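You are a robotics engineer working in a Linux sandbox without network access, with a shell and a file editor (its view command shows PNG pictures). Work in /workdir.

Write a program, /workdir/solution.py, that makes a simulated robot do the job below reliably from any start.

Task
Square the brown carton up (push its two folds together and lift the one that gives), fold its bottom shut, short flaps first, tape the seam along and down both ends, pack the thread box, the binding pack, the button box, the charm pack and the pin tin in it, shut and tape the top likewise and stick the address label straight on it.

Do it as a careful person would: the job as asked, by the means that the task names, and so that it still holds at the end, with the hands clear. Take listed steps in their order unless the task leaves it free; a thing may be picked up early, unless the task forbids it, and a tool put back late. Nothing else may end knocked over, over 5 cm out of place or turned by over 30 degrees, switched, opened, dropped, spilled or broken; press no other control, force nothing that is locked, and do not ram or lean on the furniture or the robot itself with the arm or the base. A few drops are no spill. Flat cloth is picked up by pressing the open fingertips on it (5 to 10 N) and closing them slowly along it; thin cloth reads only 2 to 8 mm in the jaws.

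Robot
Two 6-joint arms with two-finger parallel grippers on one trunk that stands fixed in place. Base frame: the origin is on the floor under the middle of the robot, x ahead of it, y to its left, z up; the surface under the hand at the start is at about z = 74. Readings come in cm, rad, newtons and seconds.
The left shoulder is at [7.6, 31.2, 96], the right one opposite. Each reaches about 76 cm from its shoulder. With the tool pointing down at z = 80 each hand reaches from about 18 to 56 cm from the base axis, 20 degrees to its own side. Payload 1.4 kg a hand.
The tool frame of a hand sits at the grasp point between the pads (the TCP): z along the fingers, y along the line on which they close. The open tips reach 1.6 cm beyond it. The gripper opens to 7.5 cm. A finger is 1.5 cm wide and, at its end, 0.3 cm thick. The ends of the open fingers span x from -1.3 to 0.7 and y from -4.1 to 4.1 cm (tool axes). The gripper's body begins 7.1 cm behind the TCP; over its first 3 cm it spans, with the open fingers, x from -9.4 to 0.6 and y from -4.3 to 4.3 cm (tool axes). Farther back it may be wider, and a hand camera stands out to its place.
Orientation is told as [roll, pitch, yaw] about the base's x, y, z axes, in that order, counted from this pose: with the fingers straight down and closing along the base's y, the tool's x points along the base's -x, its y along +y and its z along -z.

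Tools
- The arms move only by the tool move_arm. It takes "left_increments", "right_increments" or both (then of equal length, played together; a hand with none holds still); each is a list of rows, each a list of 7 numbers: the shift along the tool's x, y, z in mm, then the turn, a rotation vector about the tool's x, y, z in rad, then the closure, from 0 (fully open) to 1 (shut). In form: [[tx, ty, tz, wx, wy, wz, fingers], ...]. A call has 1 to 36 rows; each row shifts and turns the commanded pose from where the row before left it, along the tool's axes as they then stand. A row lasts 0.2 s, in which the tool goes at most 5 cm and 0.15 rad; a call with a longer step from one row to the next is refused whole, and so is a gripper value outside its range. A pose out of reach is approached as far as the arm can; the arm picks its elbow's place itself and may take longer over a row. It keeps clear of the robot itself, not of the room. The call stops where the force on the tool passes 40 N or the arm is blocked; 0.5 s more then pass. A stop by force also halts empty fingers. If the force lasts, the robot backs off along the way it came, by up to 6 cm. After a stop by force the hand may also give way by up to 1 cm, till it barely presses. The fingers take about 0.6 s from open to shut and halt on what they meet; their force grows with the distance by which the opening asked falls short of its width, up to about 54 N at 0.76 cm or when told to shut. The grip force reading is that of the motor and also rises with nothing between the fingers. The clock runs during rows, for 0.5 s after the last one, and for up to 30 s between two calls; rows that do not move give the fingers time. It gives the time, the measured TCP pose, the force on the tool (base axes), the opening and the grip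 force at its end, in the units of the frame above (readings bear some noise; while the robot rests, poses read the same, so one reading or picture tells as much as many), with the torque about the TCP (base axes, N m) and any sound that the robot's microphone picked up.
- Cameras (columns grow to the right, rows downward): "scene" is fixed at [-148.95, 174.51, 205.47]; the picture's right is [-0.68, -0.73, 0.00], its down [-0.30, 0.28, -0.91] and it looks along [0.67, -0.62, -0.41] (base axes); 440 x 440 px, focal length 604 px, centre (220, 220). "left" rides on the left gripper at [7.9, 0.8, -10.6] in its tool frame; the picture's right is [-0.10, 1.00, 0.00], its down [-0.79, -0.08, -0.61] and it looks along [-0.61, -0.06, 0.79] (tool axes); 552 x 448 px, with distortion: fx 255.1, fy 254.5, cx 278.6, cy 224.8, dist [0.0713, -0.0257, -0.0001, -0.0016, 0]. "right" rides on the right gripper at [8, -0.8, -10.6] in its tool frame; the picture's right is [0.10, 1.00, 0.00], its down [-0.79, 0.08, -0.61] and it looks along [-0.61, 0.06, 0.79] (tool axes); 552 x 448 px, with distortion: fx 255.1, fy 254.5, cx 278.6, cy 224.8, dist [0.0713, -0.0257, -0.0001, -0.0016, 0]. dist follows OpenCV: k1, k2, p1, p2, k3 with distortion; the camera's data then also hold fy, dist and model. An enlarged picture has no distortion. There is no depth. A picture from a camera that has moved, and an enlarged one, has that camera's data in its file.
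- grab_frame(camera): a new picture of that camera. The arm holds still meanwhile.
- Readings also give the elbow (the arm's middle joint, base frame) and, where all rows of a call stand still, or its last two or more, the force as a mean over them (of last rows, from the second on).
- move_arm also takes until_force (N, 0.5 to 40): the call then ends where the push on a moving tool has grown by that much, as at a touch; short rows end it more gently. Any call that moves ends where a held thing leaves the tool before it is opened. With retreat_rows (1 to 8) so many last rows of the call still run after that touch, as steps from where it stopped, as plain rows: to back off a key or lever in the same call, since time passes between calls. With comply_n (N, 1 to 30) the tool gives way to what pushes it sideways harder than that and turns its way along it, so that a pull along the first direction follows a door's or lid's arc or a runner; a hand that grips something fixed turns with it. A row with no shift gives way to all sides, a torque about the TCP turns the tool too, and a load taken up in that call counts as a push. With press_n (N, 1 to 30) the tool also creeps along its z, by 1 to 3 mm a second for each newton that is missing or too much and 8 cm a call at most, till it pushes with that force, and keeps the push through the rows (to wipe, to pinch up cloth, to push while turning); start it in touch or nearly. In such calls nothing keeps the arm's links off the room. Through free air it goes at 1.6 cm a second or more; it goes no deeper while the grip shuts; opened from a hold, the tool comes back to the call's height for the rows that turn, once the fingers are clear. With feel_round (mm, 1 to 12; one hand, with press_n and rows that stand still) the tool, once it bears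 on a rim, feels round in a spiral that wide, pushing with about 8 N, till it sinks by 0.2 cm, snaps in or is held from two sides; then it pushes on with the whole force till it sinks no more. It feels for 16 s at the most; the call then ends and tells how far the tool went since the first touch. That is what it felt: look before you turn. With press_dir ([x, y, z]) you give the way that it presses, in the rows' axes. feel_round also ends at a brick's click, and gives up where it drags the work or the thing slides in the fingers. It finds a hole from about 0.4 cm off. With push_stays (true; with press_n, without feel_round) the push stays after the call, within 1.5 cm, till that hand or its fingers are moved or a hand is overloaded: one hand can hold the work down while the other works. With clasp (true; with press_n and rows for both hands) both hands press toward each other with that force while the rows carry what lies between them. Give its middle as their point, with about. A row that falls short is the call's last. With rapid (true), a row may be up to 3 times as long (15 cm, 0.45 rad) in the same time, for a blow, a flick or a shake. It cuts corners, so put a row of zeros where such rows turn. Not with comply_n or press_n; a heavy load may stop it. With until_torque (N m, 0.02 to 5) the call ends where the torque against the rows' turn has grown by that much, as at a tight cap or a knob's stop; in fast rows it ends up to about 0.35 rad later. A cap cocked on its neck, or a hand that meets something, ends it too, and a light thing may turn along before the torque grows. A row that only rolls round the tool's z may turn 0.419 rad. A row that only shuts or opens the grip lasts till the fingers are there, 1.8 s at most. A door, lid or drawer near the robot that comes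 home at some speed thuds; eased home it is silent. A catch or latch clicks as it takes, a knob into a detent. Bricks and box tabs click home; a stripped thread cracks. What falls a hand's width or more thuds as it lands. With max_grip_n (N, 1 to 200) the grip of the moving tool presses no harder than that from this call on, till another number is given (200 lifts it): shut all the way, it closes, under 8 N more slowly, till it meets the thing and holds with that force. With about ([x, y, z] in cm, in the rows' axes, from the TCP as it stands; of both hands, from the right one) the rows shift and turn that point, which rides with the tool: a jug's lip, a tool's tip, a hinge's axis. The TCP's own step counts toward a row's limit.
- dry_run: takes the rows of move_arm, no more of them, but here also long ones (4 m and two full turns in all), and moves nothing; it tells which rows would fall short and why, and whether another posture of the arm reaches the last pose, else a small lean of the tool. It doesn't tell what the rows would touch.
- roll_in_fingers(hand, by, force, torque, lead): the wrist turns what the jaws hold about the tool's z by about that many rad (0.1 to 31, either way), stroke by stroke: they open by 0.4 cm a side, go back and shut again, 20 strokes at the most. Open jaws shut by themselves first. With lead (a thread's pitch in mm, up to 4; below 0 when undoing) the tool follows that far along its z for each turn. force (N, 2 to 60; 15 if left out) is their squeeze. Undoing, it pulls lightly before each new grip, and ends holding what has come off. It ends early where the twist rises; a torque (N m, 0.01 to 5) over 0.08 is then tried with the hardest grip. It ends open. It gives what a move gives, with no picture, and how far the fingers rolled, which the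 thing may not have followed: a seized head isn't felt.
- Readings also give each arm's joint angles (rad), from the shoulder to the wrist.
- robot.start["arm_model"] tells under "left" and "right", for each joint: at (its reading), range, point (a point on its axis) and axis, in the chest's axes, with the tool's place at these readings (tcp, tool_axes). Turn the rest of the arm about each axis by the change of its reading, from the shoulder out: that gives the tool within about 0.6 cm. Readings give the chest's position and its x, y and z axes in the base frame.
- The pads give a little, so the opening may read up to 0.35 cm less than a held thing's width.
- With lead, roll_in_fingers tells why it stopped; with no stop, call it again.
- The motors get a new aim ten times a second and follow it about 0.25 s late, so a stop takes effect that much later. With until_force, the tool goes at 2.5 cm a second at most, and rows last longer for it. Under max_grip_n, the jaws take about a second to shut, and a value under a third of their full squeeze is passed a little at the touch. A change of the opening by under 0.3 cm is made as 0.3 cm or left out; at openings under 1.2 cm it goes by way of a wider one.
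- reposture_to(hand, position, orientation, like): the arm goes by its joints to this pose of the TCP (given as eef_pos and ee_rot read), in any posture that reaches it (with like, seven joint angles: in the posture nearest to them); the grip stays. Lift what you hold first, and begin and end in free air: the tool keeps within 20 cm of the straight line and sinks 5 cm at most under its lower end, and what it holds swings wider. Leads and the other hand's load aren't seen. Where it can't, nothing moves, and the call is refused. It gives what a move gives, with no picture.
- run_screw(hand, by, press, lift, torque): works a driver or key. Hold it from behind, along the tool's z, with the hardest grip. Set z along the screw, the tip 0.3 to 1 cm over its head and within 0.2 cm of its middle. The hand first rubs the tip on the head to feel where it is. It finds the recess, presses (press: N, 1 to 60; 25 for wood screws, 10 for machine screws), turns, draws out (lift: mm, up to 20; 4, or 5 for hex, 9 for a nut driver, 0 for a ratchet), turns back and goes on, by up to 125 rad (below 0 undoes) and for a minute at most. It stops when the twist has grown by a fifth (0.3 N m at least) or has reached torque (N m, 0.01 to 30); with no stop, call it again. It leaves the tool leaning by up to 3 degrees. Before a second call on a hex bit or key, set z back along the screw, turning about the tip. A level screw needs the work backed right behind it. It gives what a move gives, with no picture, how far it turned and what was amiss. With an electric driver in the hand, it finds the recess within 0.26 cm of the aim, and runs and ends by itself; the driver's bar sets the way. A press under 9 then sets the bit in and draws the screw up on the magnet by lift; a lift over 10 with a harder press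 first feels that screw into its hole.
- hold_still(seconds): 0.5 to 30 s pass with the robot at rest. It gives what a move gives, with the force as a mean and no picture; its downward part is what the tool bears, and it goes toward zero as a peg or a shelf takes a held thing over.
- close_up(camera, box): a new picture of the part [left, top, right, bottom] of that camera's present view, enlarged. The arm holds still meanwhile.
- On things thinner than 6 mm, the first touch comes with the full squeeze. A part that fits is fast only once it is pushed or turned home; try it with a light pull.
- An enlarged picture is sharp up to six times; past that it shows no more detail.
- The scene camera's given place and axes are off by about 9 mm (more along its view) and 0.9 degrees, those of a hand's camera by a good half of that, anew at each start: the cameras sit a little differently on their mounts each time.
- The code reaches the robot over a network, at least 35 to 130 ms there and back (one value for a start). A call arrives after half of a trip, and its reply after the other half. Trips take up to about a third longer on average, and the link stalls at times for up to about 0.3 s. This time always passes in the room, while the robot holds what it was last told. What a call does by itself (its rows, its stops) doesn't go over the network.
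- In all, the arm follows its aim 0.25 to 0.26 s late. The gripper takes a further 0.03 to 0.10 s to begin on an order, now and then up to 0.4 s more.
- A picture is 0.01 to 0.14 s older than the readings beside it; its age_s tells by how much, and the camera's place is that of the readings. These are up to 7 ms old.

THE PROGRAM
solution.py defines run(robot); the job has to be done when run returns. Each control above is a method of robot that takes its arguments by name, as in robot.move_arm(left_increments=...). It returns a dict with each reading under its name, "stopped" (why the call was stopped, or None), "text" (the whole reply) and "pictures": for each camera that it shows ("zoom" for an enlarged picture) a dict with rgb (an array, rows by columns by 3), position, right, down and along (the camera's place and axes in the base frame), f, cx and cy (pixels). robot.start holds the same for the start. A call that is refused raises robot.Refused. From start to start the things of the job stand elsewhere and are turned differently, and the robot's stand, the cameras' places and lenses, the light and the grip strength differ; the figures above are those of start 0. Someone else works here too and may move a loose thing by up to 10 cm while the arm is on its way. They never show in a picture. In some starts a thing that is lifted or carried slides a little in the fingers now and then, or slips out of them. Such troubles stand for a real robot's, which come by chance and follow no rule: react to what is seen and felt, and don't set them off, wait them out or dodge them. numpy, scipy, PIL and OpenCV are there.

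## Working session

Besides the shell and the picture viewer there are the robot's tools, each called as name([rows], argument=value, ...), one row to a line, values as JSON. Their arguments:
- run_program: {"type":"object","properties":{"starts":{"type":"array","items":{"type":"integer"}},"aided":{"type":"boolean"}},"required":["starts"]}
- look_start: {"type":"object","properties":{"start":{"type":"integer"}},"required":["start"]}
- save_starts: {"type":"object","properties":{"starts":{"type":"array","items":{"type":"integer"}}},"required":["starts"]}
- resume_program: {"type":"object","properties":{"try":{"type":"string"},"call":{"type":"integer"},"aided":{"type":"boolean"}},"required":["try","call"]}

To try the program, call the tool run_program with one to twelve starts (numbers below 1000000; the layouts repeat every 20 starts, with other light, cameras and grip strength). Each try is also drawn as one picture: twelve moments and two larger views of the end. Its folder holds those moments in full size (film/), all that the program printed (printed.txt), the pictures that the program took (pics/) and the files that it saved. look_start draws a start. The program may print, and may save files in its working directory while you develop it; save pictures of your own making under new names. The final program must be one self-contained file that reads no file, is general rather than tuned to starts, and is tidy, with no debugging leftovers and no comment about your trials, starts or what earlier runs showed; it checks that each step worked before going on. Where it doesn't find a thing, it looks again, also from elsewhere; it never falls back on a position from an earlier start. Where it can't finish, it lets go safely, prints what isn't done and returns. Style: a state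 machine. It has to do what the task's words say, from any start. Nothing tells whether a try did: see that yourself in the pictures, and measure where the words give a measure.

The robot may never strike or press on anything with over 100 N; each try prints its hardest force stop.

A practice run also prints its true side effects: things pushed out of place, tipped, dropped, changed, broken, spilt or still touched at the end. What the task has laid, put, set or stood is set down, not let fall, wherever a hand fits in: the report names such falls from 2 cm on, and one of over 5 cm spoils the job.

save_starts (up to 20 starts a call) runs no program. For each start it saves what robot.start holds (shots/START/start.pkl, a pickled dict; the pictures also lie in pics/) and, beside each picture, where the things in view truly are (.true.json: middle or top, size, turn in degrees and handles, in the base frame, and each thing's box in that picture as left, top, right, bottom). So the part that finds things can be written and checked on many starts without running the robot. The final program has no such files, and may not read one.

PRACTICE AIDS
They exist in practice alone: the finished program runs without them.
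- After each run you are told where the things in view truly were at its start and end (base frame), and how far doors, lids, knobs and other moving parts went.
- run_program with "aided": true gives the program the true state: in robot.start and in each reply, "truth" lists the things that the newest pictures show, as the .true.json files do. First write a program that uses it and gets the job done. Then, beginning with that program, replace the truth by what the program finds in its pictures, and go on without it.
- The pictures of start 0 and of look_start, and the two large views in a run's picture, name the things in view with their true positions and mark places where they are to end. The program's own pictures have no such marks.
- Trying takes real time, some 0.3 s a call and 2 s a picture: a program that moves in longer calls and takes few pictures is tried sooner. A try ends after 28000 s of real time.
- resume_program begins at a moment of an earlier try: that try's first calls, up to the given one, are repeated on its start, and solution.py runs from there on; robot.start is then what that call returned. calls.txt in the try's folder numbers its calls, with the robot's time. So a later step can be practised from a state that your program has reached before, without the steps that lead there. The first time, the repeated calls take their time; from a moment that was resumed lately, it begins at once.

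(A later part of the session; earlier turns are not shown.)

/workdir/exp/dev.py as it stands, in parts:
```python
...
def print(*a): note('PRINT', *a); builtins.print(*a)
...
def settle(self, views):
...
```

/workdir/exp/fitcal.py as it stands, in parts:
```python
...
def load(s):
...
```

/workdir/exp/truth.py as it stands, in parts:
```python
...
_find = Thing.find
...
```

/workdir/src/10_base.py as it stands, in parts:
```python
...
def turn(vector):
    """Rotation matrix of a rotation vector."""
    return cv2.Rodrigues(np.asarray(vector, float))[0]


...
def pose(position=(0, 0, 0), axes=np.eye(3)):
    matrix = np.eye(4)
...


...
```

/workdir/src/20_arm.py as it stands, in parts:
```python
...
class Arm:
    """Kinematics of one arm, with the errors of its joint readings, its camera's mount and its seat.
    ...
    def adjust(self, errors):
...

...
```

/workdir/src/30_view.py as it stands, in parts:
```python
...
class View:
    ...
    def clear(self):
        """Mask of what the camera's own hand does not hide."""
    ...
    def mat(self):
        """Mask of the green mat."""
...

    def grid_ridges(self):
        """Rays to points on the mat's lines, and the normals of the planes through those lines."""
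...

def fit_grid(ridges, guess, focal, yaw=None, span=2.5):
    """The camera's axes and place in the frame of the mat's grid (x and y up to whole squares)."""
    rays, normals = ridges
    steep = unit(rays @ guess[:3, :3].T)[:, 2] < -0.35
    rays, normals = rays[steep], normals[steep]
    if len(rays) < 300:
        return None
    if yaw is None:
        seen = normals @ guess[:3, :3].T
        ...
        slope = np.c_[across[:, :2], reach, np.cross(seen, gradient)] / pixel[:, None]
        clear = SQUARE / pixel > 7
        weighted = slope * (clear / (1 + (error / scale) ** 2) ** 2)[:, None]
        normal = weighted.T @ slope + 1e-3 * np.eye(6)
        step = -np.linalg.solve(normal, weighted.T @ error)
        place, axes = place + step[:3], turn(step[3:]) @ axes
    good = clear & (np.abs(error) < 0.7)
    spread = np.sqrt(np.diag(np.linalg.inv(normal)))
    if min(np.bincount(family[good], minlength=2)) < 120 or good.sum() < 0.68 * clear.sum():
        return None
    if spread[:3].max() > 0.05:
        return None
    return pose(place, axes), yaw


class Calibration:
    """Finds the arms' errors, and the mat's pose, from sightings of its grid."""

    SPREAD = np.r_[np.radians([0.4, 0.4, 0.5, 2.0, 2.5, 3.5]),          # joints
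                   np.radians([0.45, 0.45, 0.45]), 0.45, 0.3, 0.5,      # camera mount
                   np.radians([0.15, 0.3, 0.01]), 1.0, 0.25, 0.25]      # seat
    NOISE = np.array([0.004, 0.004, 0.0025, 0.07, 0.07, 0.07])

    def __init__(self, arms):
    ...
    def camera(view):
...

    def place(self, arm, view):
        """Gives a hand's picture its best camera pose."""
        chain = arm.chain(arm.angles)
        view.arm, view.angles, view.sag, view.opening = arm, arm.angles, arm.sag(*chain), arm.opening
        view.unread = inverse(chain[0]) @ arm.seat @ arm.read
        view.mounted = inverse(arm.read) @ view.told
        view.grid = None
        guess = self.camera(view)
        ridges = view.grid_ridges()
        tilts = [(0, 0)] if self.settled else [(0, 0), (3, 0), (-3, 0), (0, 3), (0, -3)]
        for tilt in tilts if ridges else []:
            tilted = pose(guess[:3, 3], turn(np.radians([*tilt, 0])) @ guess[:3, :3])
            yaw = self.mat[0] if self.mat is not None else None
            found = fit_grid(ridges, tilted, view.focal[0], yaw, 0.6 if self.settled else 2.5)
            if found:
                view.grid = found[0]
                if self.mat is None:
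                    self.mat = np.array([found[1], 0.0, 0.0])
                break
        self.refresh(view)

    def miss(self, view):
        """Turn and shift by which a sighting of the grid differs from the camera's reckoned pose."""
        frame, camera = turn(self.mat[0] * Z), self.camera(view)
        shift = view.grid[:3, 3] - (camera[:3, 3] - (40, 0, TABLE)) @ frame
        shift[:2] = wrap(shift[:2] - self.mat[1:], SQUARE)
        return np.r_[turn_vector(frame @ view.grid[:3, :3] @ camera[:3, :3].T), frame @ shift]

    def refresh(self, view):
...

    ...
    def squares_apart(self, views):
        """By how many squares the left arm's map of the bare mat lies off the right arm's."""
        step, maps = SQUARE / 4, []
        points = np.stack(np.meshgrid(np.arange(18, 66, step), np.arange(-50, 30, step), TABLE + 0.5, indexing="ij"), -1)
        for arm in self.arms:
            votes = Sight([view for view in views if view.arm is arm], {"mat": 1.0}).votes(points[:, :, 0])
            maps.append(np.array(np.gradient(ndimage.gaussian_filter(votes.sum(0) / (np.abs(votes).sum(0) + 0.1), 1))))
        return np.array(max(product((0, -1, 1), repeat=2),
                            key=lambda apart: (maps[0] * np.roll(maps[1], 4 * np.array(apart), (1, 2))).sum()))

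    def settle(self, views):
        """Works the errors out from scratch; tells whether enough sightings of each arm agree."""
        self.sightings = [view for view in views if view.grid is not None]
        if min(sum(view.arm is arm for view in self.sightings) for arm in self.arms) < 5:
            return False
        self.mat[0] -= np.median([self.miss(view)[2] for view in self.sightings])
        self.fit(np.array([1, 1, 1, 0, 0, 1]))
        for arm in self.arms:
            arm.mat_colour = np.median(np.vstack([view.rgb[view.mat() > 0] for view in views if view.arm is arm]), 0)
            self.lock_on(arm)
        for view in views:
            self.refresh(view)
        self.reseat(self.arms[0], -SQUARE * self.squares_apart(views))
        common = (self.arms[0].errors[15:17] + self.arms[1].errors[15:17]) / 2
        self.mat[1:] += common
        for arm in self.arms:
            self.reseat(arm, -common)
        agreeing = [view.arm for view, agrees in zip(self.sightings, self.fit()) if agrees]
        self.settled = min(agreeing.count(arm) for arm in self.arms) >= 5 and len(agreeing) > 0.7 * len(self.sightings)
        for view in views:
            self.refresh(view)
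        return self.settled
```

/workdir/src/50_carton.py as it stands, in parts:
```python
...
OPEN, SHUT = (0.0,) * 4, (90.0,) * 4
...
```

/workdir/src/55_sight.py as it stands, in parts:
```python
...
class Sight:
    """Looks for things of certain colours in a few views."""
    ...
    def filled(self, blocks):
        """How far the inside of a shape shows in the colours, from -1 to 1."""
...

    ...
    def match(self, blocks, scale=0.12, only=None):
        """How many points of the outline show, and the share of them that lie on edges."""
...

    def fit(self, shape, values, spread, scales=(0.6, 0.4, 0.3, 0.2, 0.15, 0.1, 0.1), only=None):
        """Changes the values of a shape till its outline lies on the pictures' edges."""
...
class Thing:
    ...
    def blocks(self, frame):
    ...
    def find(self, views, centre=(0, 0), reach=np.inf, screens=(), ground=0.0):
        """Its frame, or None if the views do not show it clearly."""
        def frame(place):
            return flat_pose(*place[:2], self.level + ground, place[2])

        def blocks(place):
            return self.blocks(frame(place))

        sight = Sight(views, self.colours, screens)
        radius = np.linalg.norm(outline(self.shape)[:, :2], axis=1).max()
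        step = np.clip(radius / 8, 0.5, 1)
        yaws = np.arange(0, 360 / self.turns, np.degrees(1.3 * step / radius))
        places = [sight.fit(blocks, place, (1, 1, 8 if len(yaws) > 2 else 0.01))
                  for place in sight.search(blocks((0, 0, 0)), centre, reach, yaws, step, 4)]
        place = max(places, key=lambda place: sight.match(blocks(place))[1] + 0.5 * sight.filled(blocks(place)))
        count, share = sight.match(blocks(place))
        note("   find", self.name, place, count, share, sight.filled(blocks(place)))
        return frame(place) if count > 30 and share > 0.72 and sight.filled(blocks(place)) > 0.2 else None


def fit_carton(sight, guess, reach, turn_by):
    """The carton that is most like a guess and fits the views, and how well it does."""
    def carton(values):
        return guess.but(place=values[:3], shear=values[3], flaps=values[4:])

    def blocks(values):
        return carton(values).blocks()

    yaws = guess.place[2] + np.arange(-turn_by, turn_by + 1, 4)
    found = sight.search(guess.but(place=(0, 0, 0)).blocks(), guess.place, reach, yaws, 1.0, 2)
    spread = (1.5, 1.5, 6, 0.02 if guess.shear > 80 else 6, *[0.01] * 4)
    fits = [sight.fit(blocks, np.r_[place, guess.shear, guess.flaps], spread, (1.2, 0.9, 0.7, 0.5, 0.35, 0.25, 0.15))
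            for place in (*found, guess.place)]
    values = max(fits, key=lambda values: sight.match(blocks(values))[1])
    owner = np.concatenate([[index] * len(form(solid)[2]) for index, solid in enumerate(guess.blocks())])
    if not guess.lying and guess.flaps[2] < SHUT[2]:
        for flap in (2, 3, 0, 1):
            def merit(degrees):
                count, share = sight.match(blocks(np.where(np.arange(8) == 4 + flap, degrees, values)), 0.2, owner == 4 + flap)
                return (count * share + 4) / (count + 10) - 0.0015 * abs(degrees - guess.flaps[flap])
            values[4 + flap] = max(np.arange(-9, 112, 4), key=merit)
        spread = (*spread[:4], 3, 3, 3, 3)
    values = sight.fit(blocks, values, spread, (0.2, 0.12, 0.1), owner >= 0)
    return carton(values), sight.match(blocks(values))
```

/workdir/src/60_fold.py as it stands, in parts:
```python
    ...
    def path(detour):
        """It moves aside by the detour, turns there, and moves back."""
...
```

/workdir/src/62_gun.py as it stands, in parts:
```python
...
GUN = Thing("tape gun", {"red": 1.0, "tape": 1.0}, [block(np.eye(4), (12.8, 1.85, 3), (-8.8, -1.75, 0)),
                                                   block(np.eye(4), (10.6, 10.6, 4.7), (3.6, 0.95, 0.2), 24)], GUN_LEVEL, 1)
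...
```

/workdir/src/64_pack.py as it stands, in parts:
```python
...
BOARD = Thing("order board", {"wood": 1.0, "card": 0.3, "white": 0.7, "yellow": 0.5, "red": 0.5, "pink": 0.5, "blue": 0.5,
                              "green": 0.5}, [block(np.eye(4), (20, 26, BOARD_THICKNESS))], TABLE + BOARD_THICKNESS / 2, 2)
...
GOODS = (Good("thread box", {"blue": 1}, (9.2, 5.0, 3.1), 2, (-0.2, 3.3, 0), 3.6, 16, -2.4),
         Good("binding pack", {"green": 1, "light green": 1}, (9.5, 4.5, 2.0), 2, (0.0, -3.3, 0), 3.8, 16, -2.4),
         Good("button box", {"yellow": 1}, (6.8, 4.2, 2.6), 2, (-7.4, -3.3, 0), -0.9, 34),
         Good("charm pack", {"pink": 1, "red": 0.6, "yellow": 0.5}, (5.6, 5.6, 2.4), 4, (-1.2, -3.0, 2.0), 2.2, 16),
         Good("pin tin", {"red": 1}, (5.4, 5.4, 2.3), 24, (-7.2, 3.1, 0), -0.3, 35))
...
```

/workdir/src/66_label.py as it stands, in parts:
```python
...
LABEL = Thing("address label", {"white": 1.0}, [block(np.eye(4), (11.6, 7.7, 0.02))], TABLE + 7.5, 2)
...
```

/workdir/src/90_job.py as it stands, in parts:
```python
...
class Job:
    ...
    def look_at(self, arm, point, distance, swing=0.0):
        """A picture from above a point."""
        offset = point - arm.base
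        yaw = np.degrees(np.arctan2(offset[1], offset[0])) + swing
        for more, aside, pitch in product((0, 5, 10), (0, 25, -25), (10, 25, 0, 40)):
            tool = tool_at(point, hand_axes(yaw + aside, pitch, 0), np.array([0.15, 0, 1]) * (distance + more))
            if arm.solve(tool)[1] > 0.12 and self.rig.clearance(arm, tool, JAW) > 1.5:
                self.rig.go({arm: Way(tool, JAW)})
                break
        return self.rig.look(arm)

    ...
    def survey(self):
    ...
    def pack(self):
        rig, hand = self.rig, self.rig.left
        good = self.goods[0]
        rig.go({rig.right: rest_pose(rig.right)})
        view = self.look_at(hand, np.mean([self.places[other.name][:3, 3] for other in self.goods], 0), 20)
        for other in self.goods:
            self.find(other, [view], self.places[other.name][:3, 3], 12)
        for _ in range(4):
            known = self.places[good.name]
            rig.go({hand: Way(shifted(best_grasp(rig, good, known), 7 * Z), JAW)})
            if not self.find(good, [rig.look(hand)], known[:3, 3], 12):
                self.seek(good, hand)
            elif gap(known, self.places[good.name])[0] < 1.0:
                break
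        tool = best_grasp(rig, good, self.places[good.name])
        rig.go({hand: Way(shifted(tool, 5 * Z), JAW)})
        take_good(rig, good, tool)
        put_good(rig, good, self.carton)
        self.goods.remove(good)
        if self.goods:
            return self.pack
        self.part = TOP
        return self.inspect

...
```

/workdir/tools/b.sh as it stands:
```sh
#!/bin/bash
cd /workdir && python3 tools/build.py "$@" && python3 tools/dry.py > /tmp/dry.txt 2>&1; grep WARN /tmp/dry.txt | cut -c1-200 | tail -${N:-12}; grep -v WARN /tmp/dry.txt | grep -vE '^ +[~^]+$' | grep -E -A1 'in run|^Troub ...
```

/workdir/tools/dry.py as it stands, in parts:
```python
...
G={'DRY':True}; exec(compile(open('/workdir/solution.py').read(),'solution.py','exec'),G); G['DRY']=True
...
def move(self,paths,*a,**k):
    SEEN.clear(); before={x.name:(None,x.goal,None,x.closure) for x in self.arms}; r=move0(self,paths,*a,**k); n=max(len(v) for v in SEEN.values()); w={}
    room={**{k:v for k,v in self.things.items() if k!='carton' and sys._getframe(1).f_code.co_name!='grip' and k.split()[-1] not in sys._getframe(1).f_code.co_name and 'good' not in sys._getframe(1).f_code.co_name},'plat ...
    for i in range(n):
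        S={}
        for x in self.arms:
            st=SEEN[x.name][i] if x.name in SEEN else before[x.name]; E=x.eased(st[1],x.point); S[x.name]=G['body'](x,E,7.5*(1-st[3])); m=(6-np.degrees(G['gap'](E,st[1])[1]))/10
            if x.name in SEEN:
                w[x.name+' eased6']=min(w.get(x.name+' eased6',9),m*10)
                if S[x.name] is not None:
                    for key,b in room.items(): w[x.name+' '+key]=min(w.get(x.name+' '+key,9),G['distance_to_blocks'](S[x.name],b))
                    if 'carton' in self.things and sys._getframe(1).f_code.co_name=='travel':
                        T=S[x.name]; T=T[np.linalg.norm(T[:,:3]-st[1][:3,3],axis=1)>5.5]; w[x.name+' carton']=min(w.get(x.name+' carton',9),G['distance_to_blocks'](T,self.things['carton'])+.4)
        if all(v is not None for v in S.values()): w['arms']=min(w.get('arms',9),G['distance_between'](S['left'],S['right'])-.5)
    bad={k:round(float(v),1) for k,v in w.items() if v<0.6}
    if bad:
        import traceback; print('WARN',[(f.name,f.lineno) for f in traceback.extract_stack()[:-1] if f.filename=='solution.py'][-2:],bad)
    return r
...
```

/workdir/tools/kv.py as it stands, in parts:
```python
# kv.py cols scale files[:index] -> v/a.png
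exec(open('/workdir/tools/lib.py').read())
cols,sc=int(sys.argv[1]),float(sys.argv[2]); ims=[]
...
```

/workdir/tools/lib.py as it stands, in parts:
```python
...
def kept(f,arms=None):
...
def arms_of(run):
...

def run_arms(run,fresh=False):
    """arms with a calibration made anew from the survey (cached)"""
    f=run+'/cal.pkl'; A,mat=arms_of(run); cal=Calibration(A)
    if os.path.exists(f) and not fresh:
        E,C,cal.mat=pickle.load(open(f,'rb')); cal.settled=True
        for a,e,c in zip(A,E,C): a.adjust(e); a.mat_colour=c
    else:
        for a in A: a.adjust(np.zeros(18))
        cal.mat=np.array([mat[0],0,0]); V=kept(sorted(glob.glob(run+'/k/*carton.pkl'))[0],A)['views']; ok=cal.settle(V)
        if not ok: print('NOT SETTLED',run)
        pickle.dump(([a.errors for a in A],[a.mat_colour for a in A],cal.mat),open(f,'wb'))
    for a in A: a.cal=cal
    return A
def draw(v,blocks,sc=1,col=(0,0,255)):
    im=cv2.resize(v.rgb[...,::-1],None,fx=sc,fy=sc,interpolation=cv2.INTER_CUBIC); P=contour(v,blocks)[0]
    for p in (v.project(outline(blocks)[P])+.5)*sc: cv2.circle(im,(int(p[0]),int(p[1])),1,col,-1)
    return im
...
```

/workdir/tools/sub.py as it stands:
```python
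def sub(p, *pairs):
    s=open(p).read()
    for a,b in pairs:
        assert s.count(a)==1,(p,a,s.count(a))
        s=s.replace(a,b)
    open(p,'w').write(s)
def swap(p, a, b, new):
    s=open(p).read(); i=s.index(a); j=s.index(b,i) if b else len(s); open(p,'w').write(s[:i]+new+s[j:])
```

```bash
cd /workdir; grep -vE " roll |STATE . . inspect| find tape gun" runs/062_start9/log.txt | cut -c1-200; echo; grep -vE " roll " runs/062_start0/log.txt | tail -12 | cut -c1-220; echo; tail -22 runs/062_start2/log.txt | cut -c1-200;  cat runs/062_start12/log.txt
```

```text
0 STATE 0 5 survey 1
21 settle True ooooooooooooo-
21 frame off (-0.87 -0.04 0)
21 carton lying (39.39 -13.23 120.2) sh 88 fl (-0 0 0 -0) un (0 0 0 0) q (1083 0.91) | err (0 0 -0.1) sh -0 (-0 0 0 -0) res 0.06
21    find address label (61.05 -31.29 183.9) 451 0.91 0.80  err (0.01 -0.05 0 -0.06)
21 STATE 0 5 park_gun 1
27 gun 2.18
29    held gunup red tape gun off (0.39 -0.1 0.13) tilt 0 yaw -0.10 2.18
31    held gundown red tape gun off (0.39 -0.05 0.19) tilt 0 yaw 0.03 2.18
40 carton lying (39.43 -13.24 120.3) sh 88 fl (-0 0 0 -0) un (0 0 0 0) q (237 0.89) | err (0.06 -0.01 0.03) sh -0 (-0 0 0 -0) res 0.07
40 STATE 0 5 align 1
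40 drag (-1.5 0) 0.33
64 carton lying (38.11 -13.76 115.2) sh 88 fl (-0 0 0 -0) un (0 0 0 0) q (247 0.91) | err (0.03 0.01 -0.12) sh -0 (-0 0 -0 -0) res 0.06
64 STATE 0 5 align 2
64 drag (0 3) 0.56
89 carton lying (39.14 -16.97 91.66) sh 88 fl (-0 0 0 -0) un (0 0 0 0) q (253 0.91) | err (-0.01 -0.13 -0.29) sh -0 (-0 0 -0 -0) res 0.08
89 STATE 0 5 square 1
107 carton lying (38.85 -8.21 92.28) sh -1 fl (-0 0 0 -0) un (0 0 0 0) q (237 0.88) | err (-0.01 -0.1 0.03) sh 0 (-0 0 -0 -0) res 0.08
107 STATE 1 5 stand 1
114 flap 0.27
123 carton stands (44.21 -8.68 143.7) sh 5 fl (0 -1 -1 -1) un (0 0 0 0) q (293 0.88) | err (0.13 0.08 -0.51) sh 0 (0 -1 -1 0) res 0.10
123 STATE 1 5 fold_short 1
145 carton stands (43.31 -8.93 144.9) sh 1 fl (90 94 -1 -1) un (0 0 0 0) q (268 0.87) | err (0.06 0.11 -0.71) sh -0 (-1 0 0 1) res 0.10
145 STATE 1 5 fold_long 1
184 carton stands (43.68 -8.64 146) sh 3 fl (86 94 50 52) un (0 0 0 0) q (272 0.87) | err (0.1 0.05 -0.63) sh 0 (-5 0 -1 1) res 0.07
184 STATE 1 5 tape 1
190 gun 2.18
192    held gunup red tape gun off (0.2 -0.11 0.11) tilt 1 yaw -0.55 2.18
194 shut (0.73 -0.45 0.32)
216    ! heard: rip, rip
230    ! heard: snap
230 cut 52
236    held gundown red tape gun off (0.44 0.06 0.21) tilt 0 yaw -0.24 2.18
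246 carton stands (44.42 -8.9 148.2) sh 3 fl (90 90 90 90) un (0 0 0 0) q (290 0.88) | err (0.09 -0.01 -0.61) sh 0 (-2 -3 -0 -0) res 0.06
246 STATE 2 5 turn_over 1
261 carton lying (40.54 -8.7 89.64) sh -2 fl (0 0 0 0) un (90 90 90 90) q (267 0.89) | err (-0.04 -0.04 -0.1) sh 0 (0 0 0 -0) res 0.05
261 STATE 2 5 stand 1
267 flap 0.24
276 carton stands (43.02 -7.05 150.6) sh -2 fl (0 0 -0 -1) un (90 90 90 90) q (242 0.89) | err (0.07 0.03 -0.36) sh 0 (0 0 -1 0) res 0.08
276 STATE 2 5 pack 1
279    find binding pack (57.49 27.38 87.01) 66 0.82 0.32  err (10.46 0.12 0 -2.99) true (47.9 27.3 75.6) -90.00 tilt 0
279    find button box (47.64 28.06 94.96) 69 0.42 0.27 NONE err None true (38.9 28.3 75.9) -90.00 tilt 0
284 thread box 5.24
286    held lifted thread box off (0.03 -0.25 -1.1) tilt 2 yaw -0.72 5.17
288    held entry thread box off (-0.26 -0.03 -1.11) tilt 25 yaw -0.28 5.17
290 down (0.03 -0.02 -1.22) 5.17
296    inside thread(2 3.9 -3.1 6 3) moved (-0.05 -0.06 0)
296 STATE 2 4 pack 1
300    find button box (47.65 26.52 94.15) 69 0.43 0.21 NONE err None true (38.9 28.3 75.9) -90.00 tilt 0
305 binding pack 4.35
307    held lifted binding pack off (0.08 -0.06 0.08) tilt 1 yaw -0.46 4.35
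309    held entry binding pack off (-0.3 -0.25 0.15) tilt 23 yaw 0.33 4.35
311 down (0.08 -0.08 -0.01) 4.35
317    inside thread(2 3.9 -3.1 6.2 3) binding(3.4 -4.1 -3.6 -4.8 4) moved (0 -0.06 0)
317 STATE 2 3 pack 1
321    find button box (38.09 28.23 89.56) 27 0.84 0.33 NONE err None true (38.9 28.3 75.9) -90.00 tilt 0
323    find button box (40.06 26.75 90.96) 69 0.87 0.37  err (-1.87 1.29 -0 -1.04) true (42.8 25.5 75.9) -88.00 tilt 0
330 button box 4.08
332    held lifted button box off (-0.03 -0.09 0.04) tilt 1 yaw -0.16 4.08
334    held entry button box off (-0.23 -0.23 0.05) tilt 5 yaw -0.39 4.05
336 down (0.11 -0.05 -0.06) 4.05
339    inside thread(2 4 -3.1 6.3 3) binding(3.5 -4.2 -3.6 -4.7 4) button(-7.3 -3.6 -3.3 -0.7 0) moved (0 -0.12 0)
339 STATE 2 2 pack 1
348 charm pack 5.54
350    held lifted charm pack off (-0.2 -0.24 -0.14) tilt 1 yaw -1.74 5.54
352    held entry charm pack off (-0.45 -0.11 -0.08) tilt 23 yaw -1.56 5.54
354 down (0.16 0.06 0.01) 5.54
357    inside thread(2 4 -3.1 6.3 3) binding(3.5 -4.2 -3.6 -4.7 4) button(-7.3 -3.6 -3.3 -0.7 0) charm(-0.5 -3.4 -1.7 -0.7 4) moved (0.01 -0.12 0)
357 STATE 2 1 pack 1
366 pin tin 5.27
368    held lifted pin tin off (-0.35 -0.08 -0.03) tilt 1 yaw 1.33 5.27
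371    held entry pin tin off (-0.52 -0.16 0.07) tilt 5 yaw 1.07 5.27
373 down (0.08 0.09 -0.3) 5.27
376    inside thread(2 4 -3.1 6.3 3) binding(3.5 -4.2 -3.6 -4.7 4) button(-7.3 -3.6 -3.3 -0.7 0) charm(-0.2 -3.5 -1.7 -0.7 4) pin(-6.6 3.5 -3.4 0.3 0) moved (0.01 -0.12 0)
381 carton stands (43.13 -7.15 150.3) sh -2 fl (-0 0 -0 -1) un (90 90 90 90) q (242 0.89) | err (0.09 0.02 -0.45) sh 1 (0 2 -1 0) res 0.07
381 STATE 3 0 move_carton 1
381 shift left 3 (45.24 1.12 90.37) (0.49 -0.29 -0.82)
394 carton stands (44.33 -8.36 145.8) sh -2 fl (-0 0 -0 0) un (90 90 90 90) q (254 0.89) | err (0.13 0.02 -0.51) sh 1 (0 2 -1 0) res 0.10
394 STATE 3 0 fold_short 1
416 carton stands (44.16 -8.33 145.3) sh -2 fl (82 87 0 0) un (90 90 90 90) q (233 0.88) | err (0.07 0.04 -0.49) sh 0 (-1 1 0 -0) res 0.09
416 STATE 3 0 fold_long 1
460 carton stands (44.29 -8.14 147.8) sh 1 fl (92 91 51 53) un (90 90 90 90) q (232 0.9) | err (0.17 -0.04 -0.21) sh 1 (4 3 0 2) res 0.09
460 STATE 3 0 tape 1
466 gun 2.18
468    held gunup red tape gun off (0.15 -0.02 0.12) tilt 1 yaw 0.07 2.18
470 shut (0.92 -0.23 0.42)
474    ! heard: rip, snap, rip
490    ! heard: rip, rip
503    ! heard: snap, rip
505    ! heard: snap
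505 cut 52
511    held gundown red tape gun off (0.32 0.02 0.13) tilt 0 yaw -0.11 2.18
521 carton stands (44.52 -8.24 148) sh 1 fl (90 90 90 90) un (90 90 90 90) q (265 0.89) | err (0.16 -0.05 -0.17) sh 1 (-0 -0 -0 -0) res 0.09
521 STATE 4 0 align 1
521 drag (0 0) 1.50
541 carton stands (42.41 -4.06 165.3) sh -0 fl (107 111 103 107) un (90 90 90 90) q (256 0.89) | err (0.05 0 -0.14) sh 0 (17 21 13 17) res 0.10
541 STATE 4 0 stick_label 1
544    find address label (61.05 -31.31 183.9) 66 0.92 0.90  err (0.02 0.03 0 -0.12)
550 label 0 0.00
576    label (0.11 0.03 -0.05) 0.73 (84.4 84.5)
582 carton stands (42.36 -4.08 164.9) sh -0 fl (107 111 103 107) un (90 90 90 90) q (255 0.89) | err (0.05 0.01 -0.32) sh 0 (17 21 13 17) res 0.11
582 STATE 5 0 return_gun 1
588 gun 2.18
590    held gunup red tape gun off (0.34 0.01 0.07) tilt 1 yaw 0.86 2.18
592    held gundown red tape gun off (0.4 -0.2 0.16) tilt 0 yaw -0.04 2.18

317    find binding pack (50.38 24.47 73.64) 66 0.68 0.44 NONE err None true (49.4 24.6 75.6) -103.00 tilt 0
317    find button box (41.35 27.56 76.97) 28 0.85 0.44 NONE err None true (40.9 27.7 75.9) -103.00 tilt 0
322 binding pack 4.32
324    held lifted binding pack off (-0.1 0.11 -0.15) tilt 1 yaw 0.33 4.32
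326    held entry binding pack off (-0.06 -0.08 -0.1) tilt 24 yaw -0.43 4.32
328 down (0.1 0.05 -0.24) 4.32
334    inside thread(1.6 3.8 -3.1 4.1 3) binding(1.9 -3.9 -3.7 -5.9 3) moved (-0.07 -0.06 0)
334 STATE 2 3 pack 1
338    find button box (41.36 27.64 76.69) 28 0.84 0.41 NONE err None true (40.9 27.7 75.9) -103.00 tilt 0
343 button box 0.00
343 PRINT Trouble in pack: the hand missed the button box.
343 PRINT Not done: pack it; shut and tape its top; stick the label on; put the gun back

169 roll (-13.05 0.95 96) (-12.82 -0.02 1.23) (0.01 -0.1 1.3) 2.18
170 roll (-13.05 2.95 96) (-12.79 -0.14 3.09) (-0.05 0.23 1.33) 2.18
171 roll (-13.05 4.25 96) (-12.75 -0.09 4.32) (-0.08 0.44 1.36) 2.18
172 roll (-13.05 4.55 96) (-12.76 -0.09 5.08) (-0.1 0.42 1.05) 2.18
173 roll (-13.05 6.65 95) (-13.31 0.06 6.7) (0.09 -0.06 0.42) 2.18
174 roll (-9.8 6.65 92) (-9.93 -0.16 7.01) (0.09 -0.09 0.02) 2.18
175 roll (-9 6.65 90) (-9.68 -0.06 6.67) (0.38 -0.1 0.11) 2.18
176 roll (-9 6.65 90) (-9.65 -0.03 6.63) (0.66 -0.17 0.19) 2.18
177 roll (-9 6.65 90) (-9.62 -0.01 6.63) (0.94 -0.3 0.24) 2.18
178 roll (-7 6.65 88) (-7.69 -0.13 6.64) (1.22 -0.05 0.5) 2.18
179 roll (-7 6.65 88) (-7.46 -0.06 6.62) (1.42 0.01 0.63) 2.18
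180 roll (-4.5 6.65 84) (-4.25 0.07 6.59) (1.37 -0.19 0.48) 2.18
185    ! heard: rip, rip
185 roll (-1.5 6.65 76) (-0.88 0.01 6.58) (1.13 -0.09 -0.14) 2.18
186 roll (1.5 6.65 68) (1.99 -0.07 6.52) (0.99 -0.01 -0.15) 2.18
187 roll (4.5 6.65 59) (4.93 -0.15 6.63) (0.94 0.24 0.01) 2.18
188 roll (7.5 6.65 51) (7.65 -0.13 6.72) (1.07 0.59 0.26) 2.18
189 roll (10 6.65 45) (9.92 0.03 6.8) (1.19 0.68 0.33) 2.18
193 roll (10.6 6.65 45) (10.77 0.21 6.43) (-0.16 -0.78 -0.59) 2.18
194    ! right hand out of reach, approached as far as the arm can: row 1 (row 1: the arm would meet the other arm; short by 0.4 cm and 0.0 rad)
194 PRINT Trouble in tape: an arm was stopped: out of reach.
194 PRINT Not done: shut and tape its bottom; pack it; shut and tape its top; stick the label on; put the gun back
0 STATE 0 5 survey 1
21 settle False x-xxx-xxxxxxx-
21 PRINT Trouble in survey: the mat's grid does not show clearly.
21 PRINT Not done: square the carton; shut and tape its bottom; pack it; shut and tape its top; stick the label on; put the gun back
```

```bash
cd /workdir && python3 - <<'EOF'
exec(open('tools/sub.py').read())
swap('tools/lib.py','def run_arms','def draw(','''def fresh_survey(run):
    f=sorted(glob.glob(run+'/k/*survey.pkl'))
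    if f: d=pickle.load(open(f[-1],'rb')); A=[]; mat=d['mat']; [A.append(Arm.__new__(Arm)) or A[-1].__dict__.update(x) for x in d['arms']]
    else: A,mat=arms_of(run); f=sorted(glob.glob(run+'/k/*carton.pkl'))[:1]
    for a in A: a.adjust(np.zeros(18))
    cal=Calibration(A); cal.mat=np.array([mat[0],0,0]); return A,cal,kept(f[-1],A)['views']
def run_arms(run,fresh=False):
    """arms with a calibration made anew from the survey (cached)"""
    f=run+'/cal.pkl'; A,cal,V=fresh_survey(run)
    if os.path.exists(f) and not fresh:
        E,C,cal.mat=pickle.load(open(f,'rb')); cal.settled=True
        for a,e,c in zip(A,E,C): a.adjust(e); a.mat_colour=c
    else:
        if not cal.settle(V): print('NOT SETTLED',run)
        pickle.dump(([a.errors for a in A],[a.mat_colour for a in A],cal.mat),open(f,'wb'))
    for a in A: a.cal=cal
    return A
''')
EOF
cat > /tmp/t9.py <<'EOF'
exec(open('/workdir/tools/lib.py').read())
A,cal,V=fresh_survey(sys.argv[1]); print(np.degrees(cal.mat[0]))
def show():
    for i,v in enumerate(V):
        if v.grid is not None: m=cal.miss(v); print(i,v.arm.name[0],np.degrees(m[:3]),m[3:])
show(); print(cal.settle(V)); show()
for a in A: print(np.degrees(a.offsets),np.degrees(a.mount[:3]),a.mount[3:],a.errors[15:])
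EOF
python3 /tmp/t9.py runs/062_start12; python3 tools/kv.py 5 0.55 runs/062_start12/k/021_survey.pkl
```

```text
2.899266280623516
0 l [0.83 1.22 0.14] [0.14 0.84 0.56]
2 l [1.84 1.11 0.46] [-1.26  0.91  0.76]
3 r [0.03 0.68 1.86] [0.68 0.04 0.2 ]
4 l [1.2  0.26 0.17] [ 1.2  -1.16  0.28]
6 l [ 0.77  0.49 -0.08] [-0.17 -1.07  0.11]
7 r [-0.06  0.93  1.92] [-0.87  0.47  0.11]
8 l [0.37 2.3  0.26] [-1.    0.17  0.57]
9 r [0.09 0.75 2.06] [-1.2   0.51  0.12]
10 l [1.79 1.73 0.98] [-0.64 -0.08 -0.23]
11 r [0.58 0.86 1.73] [ 0.73 -0.08 -0.  ]
12 l [1.24 0.68 0.41] [0.32 0.84 0.25]
False
0 l [0.83 1.22 0.14] [0.14 0.84 0.56]
2 l [1.84 1.11 0.46] [-1.26  0.91  0.76]
3 r [0.03 0.68 1.86] [0.68 0.04 0.2 ]
4 l [1.2  0.26 0.17] [ 1.2  -1.16  0.28]
6 l [ 0.77  0.49 -0.08] [-0.17 -1.07  0.11]
7 r [-0.06  0.93  1.92] [-0.87  0.47  0.11]
8 l [0.37 2.3  0.26] [-1.    0.17  0.57]
9 r [0.09 0.75 2.06] [-1.2   0.51  0.12]
10 l [1.79 1.73 0.98] [-0.64 -0.08 -0.23]
11 r [0.58 0.86 1.73] [ 0.73 -0.08 -0.  ]
12 l [1.24 0.68 0.41] [0.32 0.84 0.25]
[0. 0. 0. 0. 0. 0.] [0. 0. 0.] [0. 0. 0.] [0. 0. 0.]
[0. 0. 0. 0. 0. 0.] [0. 0. 0.] [0. 0. 0.] [0. 0. 0.]
```

View /workdir/v/a.png

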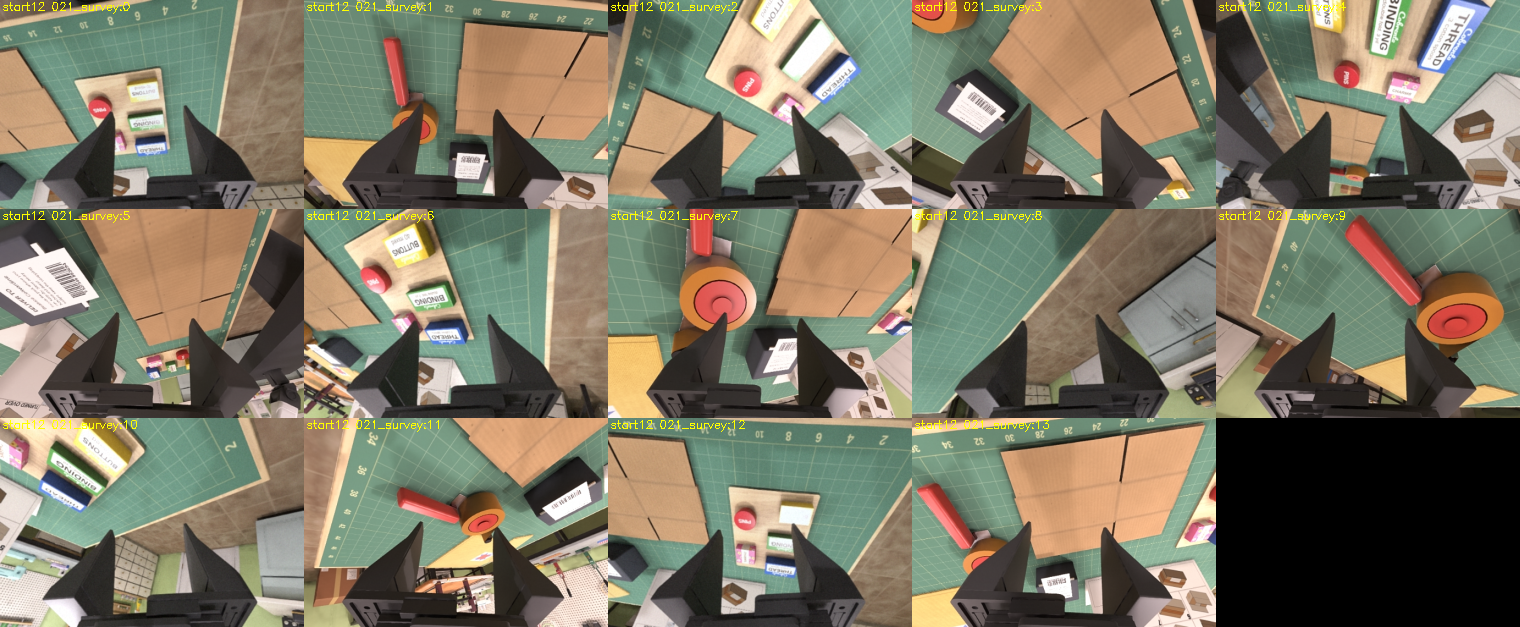

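```bash
cd /workdir && cat > /tmp/t10.py <<'EOF'
exec(open('/workdir/tools/lib.py').read())
s=open('/workdir/src/30_view.py').read(); s=s[s.index('def fit_grid'):s.index('class Calibration')].replace("    if min(np.bincount(","    INFO[:]=[len(rays),np.bincount(family[good],minlength=2),round(good.sum()/clear.sum(),2),spread[:3].max().round(3)]\n    if min(np.bincount(");INFO=[];exec(s)
for run in sys.argv[1:]:
  A,cal,V=fresh_survey(run)
  for i,v in enumerate(V):
    if v.arm.side<0:
        r=v.grid_ridges(); INFO[:]=[]; f=r and fit_grid(r,cal.camera(v),v.focal[0],cal.mat[0]); print(run[-3:],i,r and len(r[0]),INFO,bool(f),v.grid is not None)
EOF
python3 /tmp/t10.py runs/062_start{12,9,0}
```

```text
t12 1 5891 [4877, array([1238, 1090]), np.float64(0.49), np.float64(0.035)] False False
t12 3 4359 [3658, array([1572, 1289]), np.float64(0.93), np.float64(0.027)] True True
t12 5 1666 [1280, array([621, 442]), np.float64(0.9), np.float64(0.062)] False False
t12 7 3900 [2951, array([1417,  997]), np.float64(0.88), np.float64(0.02)] True True
t12 9 6165 [5492, array([2749, 2293]), np.float64(0.93), np.float64(0.01)] True True
t12 11 4251 [3473, array([1698, 1482]), np.float64(0.96), np.float64(0.02)] True True
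t12 13 4601 [3648, array([ 807, 1216]), np.float64(0.56), np.float64(0.026)] False False
rt9 1 7167 [5741, array([1748, 1970]), np.float64(0.68), np.float64(0.023)] False True
rt9 3 5713 [4697, array([2177, 1695]), np.float64(0.94), np.float64(0.012)] True True
rt9 5 2699 [1991, array([1071,  714]), np.float64(0.96), np.float64(0.025)] True True
rt9 7 4296 [3108, array([1424, 1105]), np.float64(0.87), np.float64(0.018)] True True
rt9 9 6570 [5751, array([2834, 2354]), np.float64(0.92), np.float64(0.01)] True True
rt9 11 4905 [3945, array([1851, 1625]), np.float64(0.92), np.float64(0.018)] True True
rt9 13 5440 [4141, array([1102,  860]), np.float64(0.48), np.float64(0.03)] False False
rt0 1 7015 [4481, array([1271, 1373]), np.float64(0.62), np.float64(0.031)] False True
rt0 3 5460 [3426, array([1444, 1240]), np.float64(0.87), np.float64(0.018)] True True
rt0 5 1658 [947, array([487,  64]), np.float64(0.62), np.float64(0.091)] False False
rt0 7 4178 [2507, array([1105,  761]), np.float64(0.78), np.float64(0.023)] True True
rt0 9 7500 [4915, array([2247, 1967]), np.float64(0.87), np.float64(0.011)] True True
rt0 11 5258 [3242, array([1501, 1250]), np.float64(0.88), np.float64(0.021)] True True
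rt0 13 6046 [3556, array([1506, 1545]), np.float64(0.89), np.float64(0.018)] True True
```

```bash
cd /workdir && ls runs/062_start9/k | tr '\n' ' '; python3 tools/kv.py 3 0.9 runs/062_start9/k/{279_find,286_lifted,321_find}.pkl runs/062_start0/k/{317,338}_find.pkl runs/062_start9/k/376_inside.pkl
```

```text
021_carton.pkl 021_survey.pkl 023_find.pkl 029_gunup.pkl 031_gundown.pkl 040_carton.pkl 064_carton.pkl 089_carton.pkl 107_carton.pkl 123_carton.pkl 145_carton.pkl 184_carton.pkl 186_find.pkl 192_gunup.pkl 236_gundown.pkl 246_carton.pkl 261_carton.pkl 276_carton.pkl 279_find.pkl 286_lifted.pkl 288_entry.pkl 296_inside.pkl 300_find.pkl 307_lifted.pkl 309_entry.pkl 317_inside.pkl 321_find.pkl 323_find.pkl 332_lifted.pkl 334_entry.pkl 339_inside.pkl 350_lifted.pkl 352_entry.pkl 357_inside.pkl 368_lifted.pkl 371_entry.pkl 376_inside.pkl 381_carton.pkl 394_carton.pkl 416_carton.pkl 460_carton.pkl 462_find.pkl 468_gunup.pkl 511_gundown.pkl 521_carton.pkl 541_carton.pkl 544_find.pkl 582_carton.pkl 584_find.pkl 590_gunup.pkl 592_gundown.pkl 
```

View /workdir/v/a.png

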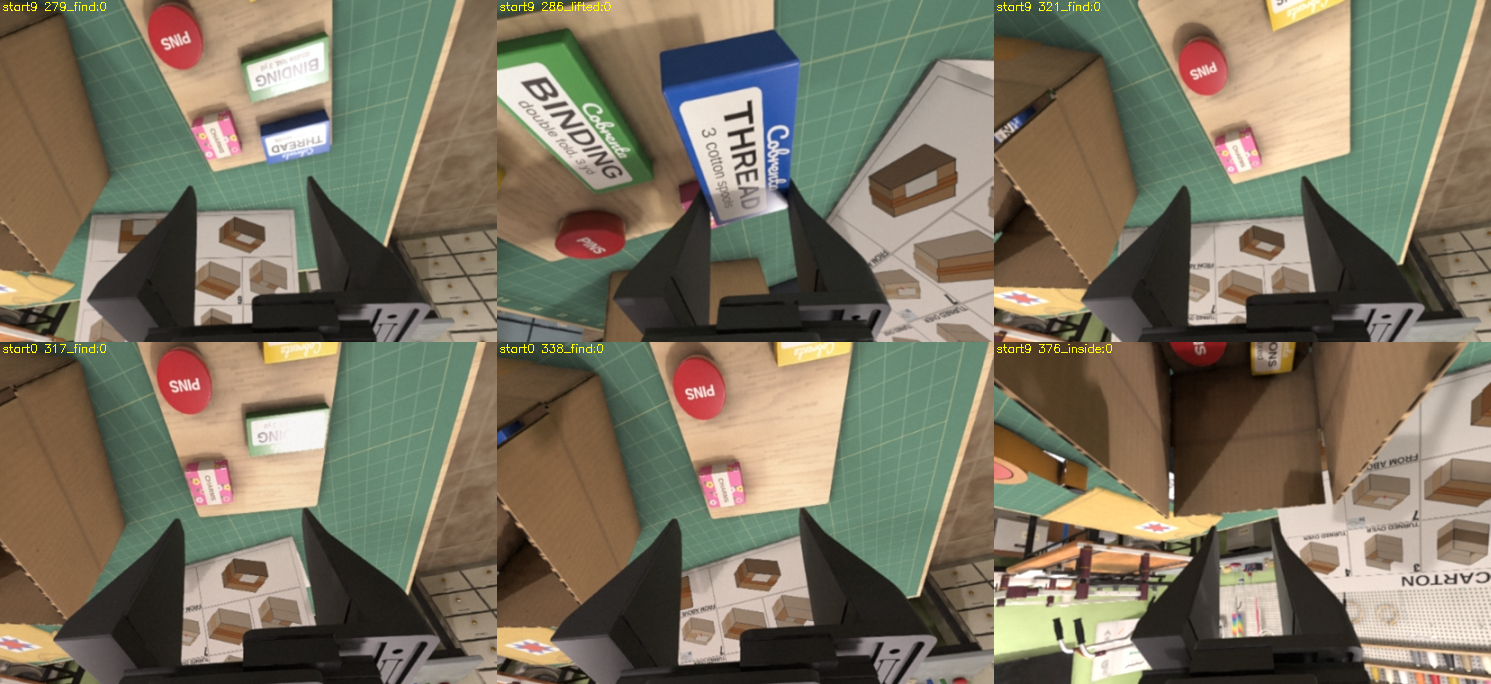

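```bash
cd /workdir && python3 - <<'EOF'
exec(open('tools/sub.py').read())
swap('src/30_view.py','        view.grid = None\n','    def miss(self, view)','''        self.sight_grid(view)
        self.refresh(view)

    def sight_grid(self, view):
        view.grid, guess, ridges = None, self.camera(view), view.grid_ridges()
        tilts = [(0, 0)] if self.settled else [(0, 0), (3, 0), (-3, 0), (0, 3), (0, -3)]
        for tilt in tilts if ridges else []:
            tilted = pose(guess[:3, 3], turn(np.radians([*tilt, 0])) @ guess[:3, :3])
            yaw = self.mat[0] if self.mat is not None else None
            found = fit_grid(ridges, tilted, view.focal[0], yaw, 0.6 if self.settled else 2.5)
            if found:
                view.grid = found[0]
                if self.mat is None:
                    self.mat = np.array([found[1], 0.0, 0.0])
                break

''')
sub('src/30_view.py',('''        self.sightings = [view for view in views if view.grid is not None]
        if min(sum(view.arm is arm for view in self.sightings) for arm in self.arms) < 5:
            return False
        self.mat[0] -= np.median([self.miss(view)[2] for view in self.sightings])
        self.fit(np.array([1, 1, 1, 0, 0, 1]))
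''','''        for arm in self.arms:
            arm.adjust(np.zeros(18))
        for least in (2, 5):
            self.sightings = [view for view in views if view.grid is not None]
            if min(sum(view.arm is arm for view in self.sightings) for arm in self.arms) < least:
                return False
            self.mat[:] = self.mat[0] - np.median([self.miss(view)[2] for view in self.sightings]), 0, 0
            self.fit(np.array([1, 1, 1, 0, 0, 1]))
            for view in views if least == 2 else []:
                if view.grid is None:
                    self.sight_grid(view)
'''))
sub('src/55_sight.py',("not guess.lying and guess.flaps[2] < SHUT[2]","not guess.lying and guess.flaps[2] < 80"),
('''        sight = Sight(views, self.colours, screens)
        radius''','''        sight, hue = Sight(views, self.colours, screens), Sight(views, dict([*self.colours.items()][:1]), screens)
        radius'''),
('''        place = max(places, key=lambda place: sight.match(blocks(place))[1] + 0.5 * sight.filled(blocks(place)))
''','''        places = [place for place in places if hue.filled(blocks(place)) > -0.85]
        if not places:
            return None
        place = max(places, key=lambda place: sight.match(blocks(place))[1] + 0.5 * sight.filled(blocks(place)))
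'''),("sight.filled(blocks(place)))\n        return","sight.filled(blocks(place)), hue.filled(blocks(place)))\n        return"))
sub('src/90_job.py',("np.array([0.15, 0, 1]) * (distance + more)","(1, 0, distance + more)"),("for other in self.goods], 0), 20)","for other in self.goods], 0), 24)"),("(10, 25, 0, 40)","(5, 20, 35)"))
sub('tools/dry.py',("    bad={k","""    for i in range(n):
        C=[G['body'](x,x.seat@(SEEN[x.name][i][0] if x.name in SEEN else x.command),7.5*(1-x.closure)) for x in self.arms]
        if all(c is not None for c in C): w['cmd-1.5']=min(w.get('cmd-1.5',9),G['distance_between'](*C)-1.5)
    bad={k"""))
s=open('tools/lib.py').read()+'''
def note(*a): SAID[:]=a
SAID=[]
THINGS={t.name:t for t in (GUN,LABEL,BOARD,*GOODS)}
'''; open('tools/lib.py','w').write(s)
EOF
python3 /tmp/t9.py runs/062_start12 | tail -17; N=40 tools/b.sh exp/truth.py | grep -E "cmd|arms|dry"
cat > exp/p2.py <<'EOF'
# all goods in all stored single views
exec(open('/workdir/tools/lib.py').read())
for run in sys.argv[1:]:
    A=run_arms(run); off=None
    for f in sorted(glob.glob(run+'/k/*_good.pkl')+glob.glob(run+'/k/*_find.pkl')+glob.glob(run+'/k/*_lifted.pkl')):
        d=kept(f,A)
        for v in d['views'][:1]:
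            for g in GOODS:
                t=v.truth.get(g.name)
                if not t or abs(t['centre'][2]-g.level-.6)>.2 or t['centre'][1]<8: continue
                SAID[:]=[]; F=g.find([v],t['centre'],12,ground=.6); e=None if F is None else F[:2,3]-t['centre'][:2]
                print(run[-6:],f.split('/')[-1][:8],g.name[:6],e,np.array(SAID[3:]),'BAD' if e is not None and np.hypot(*e)>1.2 else '')
EOF
python3 exp/p2.py runs/062_start{9,0} runs/060_start{16,5} > /tmp/o.txt; wc -l /tmp/o.txt; grep -E "BAD|None" /tmp/o.txt
```

```text
10 l [1.79 1.73 0.98] [-0.64 -0.08 -0.23]
11 r [0.58 0.86 1.73] [ 0.73 -0.08 -0.  ]
12 l [1.24 0.68 0.41] [0.32 0.84 0.25]
False
0 l [-0.06 -0.06  0.01] [-0.88  0.74  0.01]
2 l [-0.1   0.16  0.09] [-0.91  0.75  0.01]
3 r [ 0.2   0.1  -0.07] [-0.85 -1.26  0.02]
4 l [ 0.06 -0.06  0.02] [-0.93  0.67 -0.01]
6 l [ 0.07 -0.11 -0.21] [-0.78  0.73 -0.03]
7 r [-0.2  -0.1   0.02] [-0.76 -1.16 -0.01]
8 l [-0.04  0.04 -0.14] [-0.89  0.62  0.03]
9 r [0.03 0.04 0.13] [-0.63 -1.05  0.  ]
10 l [-0.03 -0.05  0.03] [-0.95  0.78 -0.02]
11 r [ 0.08  0.05 -0.09] [-0.81  1.24 -0.01]
12 l [0.14 0.07 0.2 ] [-0.9   0.82  0.02]
[-0.13  0.06  0.02  0.92  1.08 -2.99] [ 0.16  0.24 -0.15] [ 0.25  0.49 -0.33] [-0.   -0.    0.04]
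[-0.13  0.04  0.04  0.77  0.16  0.7 ] [ 0.16 -0.23  0.11] [ 0.13 -0.22 -0.12] [0.   0.   0.01]
WARN [('stick_label', 1925), ('lay_label', 1692)] {'cmd-1.5': -0.9}
WARN [('stick_label', 1925), ('lay_label', 1693)] {'cmd-1.5': -0.7}
WARN [('stick_label', 1925), ('lay_label', 1694)] {'cmd-1.5': -0.6}
dry ok, t=1036
118 /tmp/o.txt
start9 023_find thread None [0. 0. 0. 0.] 
start9 023_find bindin None [0. 0. 0. 0.] 
start9 023_find button None [0. 0. 0. 0.] 
start9 023_find charm  None [0. 0. 0. 0.] 
start9 023_find pin ti None [0. 0. 0. 0.] 
start9 186_find thread None [0. 0. 0. 0.] 
start9 186_find bindin None [0. 0. 0. 0.] 
start9 186_find button None [0. 0. 0. 0.] 
start9 186_find charm  None [0. 0. 0. 0.] 
start9 186_find pin ti None [0. 0. 0. 0.] 
start9 279_find button None [] 
start9 286_lift bindin None [56.    0.7   0.72 -0.01] 
start9 286_lift button None [6.   0.62 0.   0.  ] 
start9 286_lift charm  None [] 
start9 300_find button None [] 
start9 307_lift pin ti None [39.    0.54  0.34  0.14] 
start9 321_find button None [27.    0.84  0.33  0.23] 
start9 323_find button [-2.74  1.25] [69.    0.87  0.37  0.03] BAD
start9 332_lift pin ti None [51.    0.62  0.14  0.14] 
start0 023_find thread None [0. 0. 0. 0.] 
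start0 023_find bindin None [0. 0. 0. 0.] 
start0 023_find button None [0. 0. 0. 0.] 
start0 023_find charm  None [0. 0. 0. 0.] 
start0 023_find pin ti None [0. 0. 0. 0.] 
start0 201_find thread None [0. 0. 0. 0.] 
start0 201_find bindin None [0. 0. 0. 0.] 
start0 201_find button None [0. 0. 0. 0.] 
start0 201_find charm  None [0. 0. 0. 0.] 
start0 201_find pin ti None [0. 0. 0. 0.] 
start0 296_find button None [69.    0.45  0.24 -0.84] 
start0 303_lift button None [30.    0.56 -0.35 -0.81] 
start0 303_lift charm  None [] 
start0 317_find bindin None [] 
start0 317_find button None [28.    0.85  0.44  0.42] 
start0 324_lift pin ti None [35.    0.56  0.5   0.39] 
start0 338_find button None [28.    0.84  0.41  0.36] 
tart16 231_good bindin [0.33 2.75] [43.    0.72  0.65 -0.18] BAD
tart16 231_good button None [29.    0.86  0.58  0.14] 
tart16 236_lift button None [25.    0.85  0.66  0.52] 
tart16 236_lift charm  None [] 
tart16 257_lift charm  None [46.    0.48 -0.26 -0.85] 
tart16 276_lift pin ti None [60.    0.32 -0.29 -0.3 ] 
tart16 287_good pin ti None [60.    0.71  0.49  0.29] 
tart16 292_lift pin ti None [60.    0.7   0.63  0.28] 
start5 252_good button None [22.    0.81  0.65  0.58] 
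start5 257_lift button None [19.    0.79  0.67  0.67] 
start5 257_lift charm  None [38.    0.52  0.59 -0.83] 
start5 276_lift pin ti None [31.    0.43  0.62  0.62] 
start5 295_lift pin ti None [60.    0.73  0.08 -0.11] 
```

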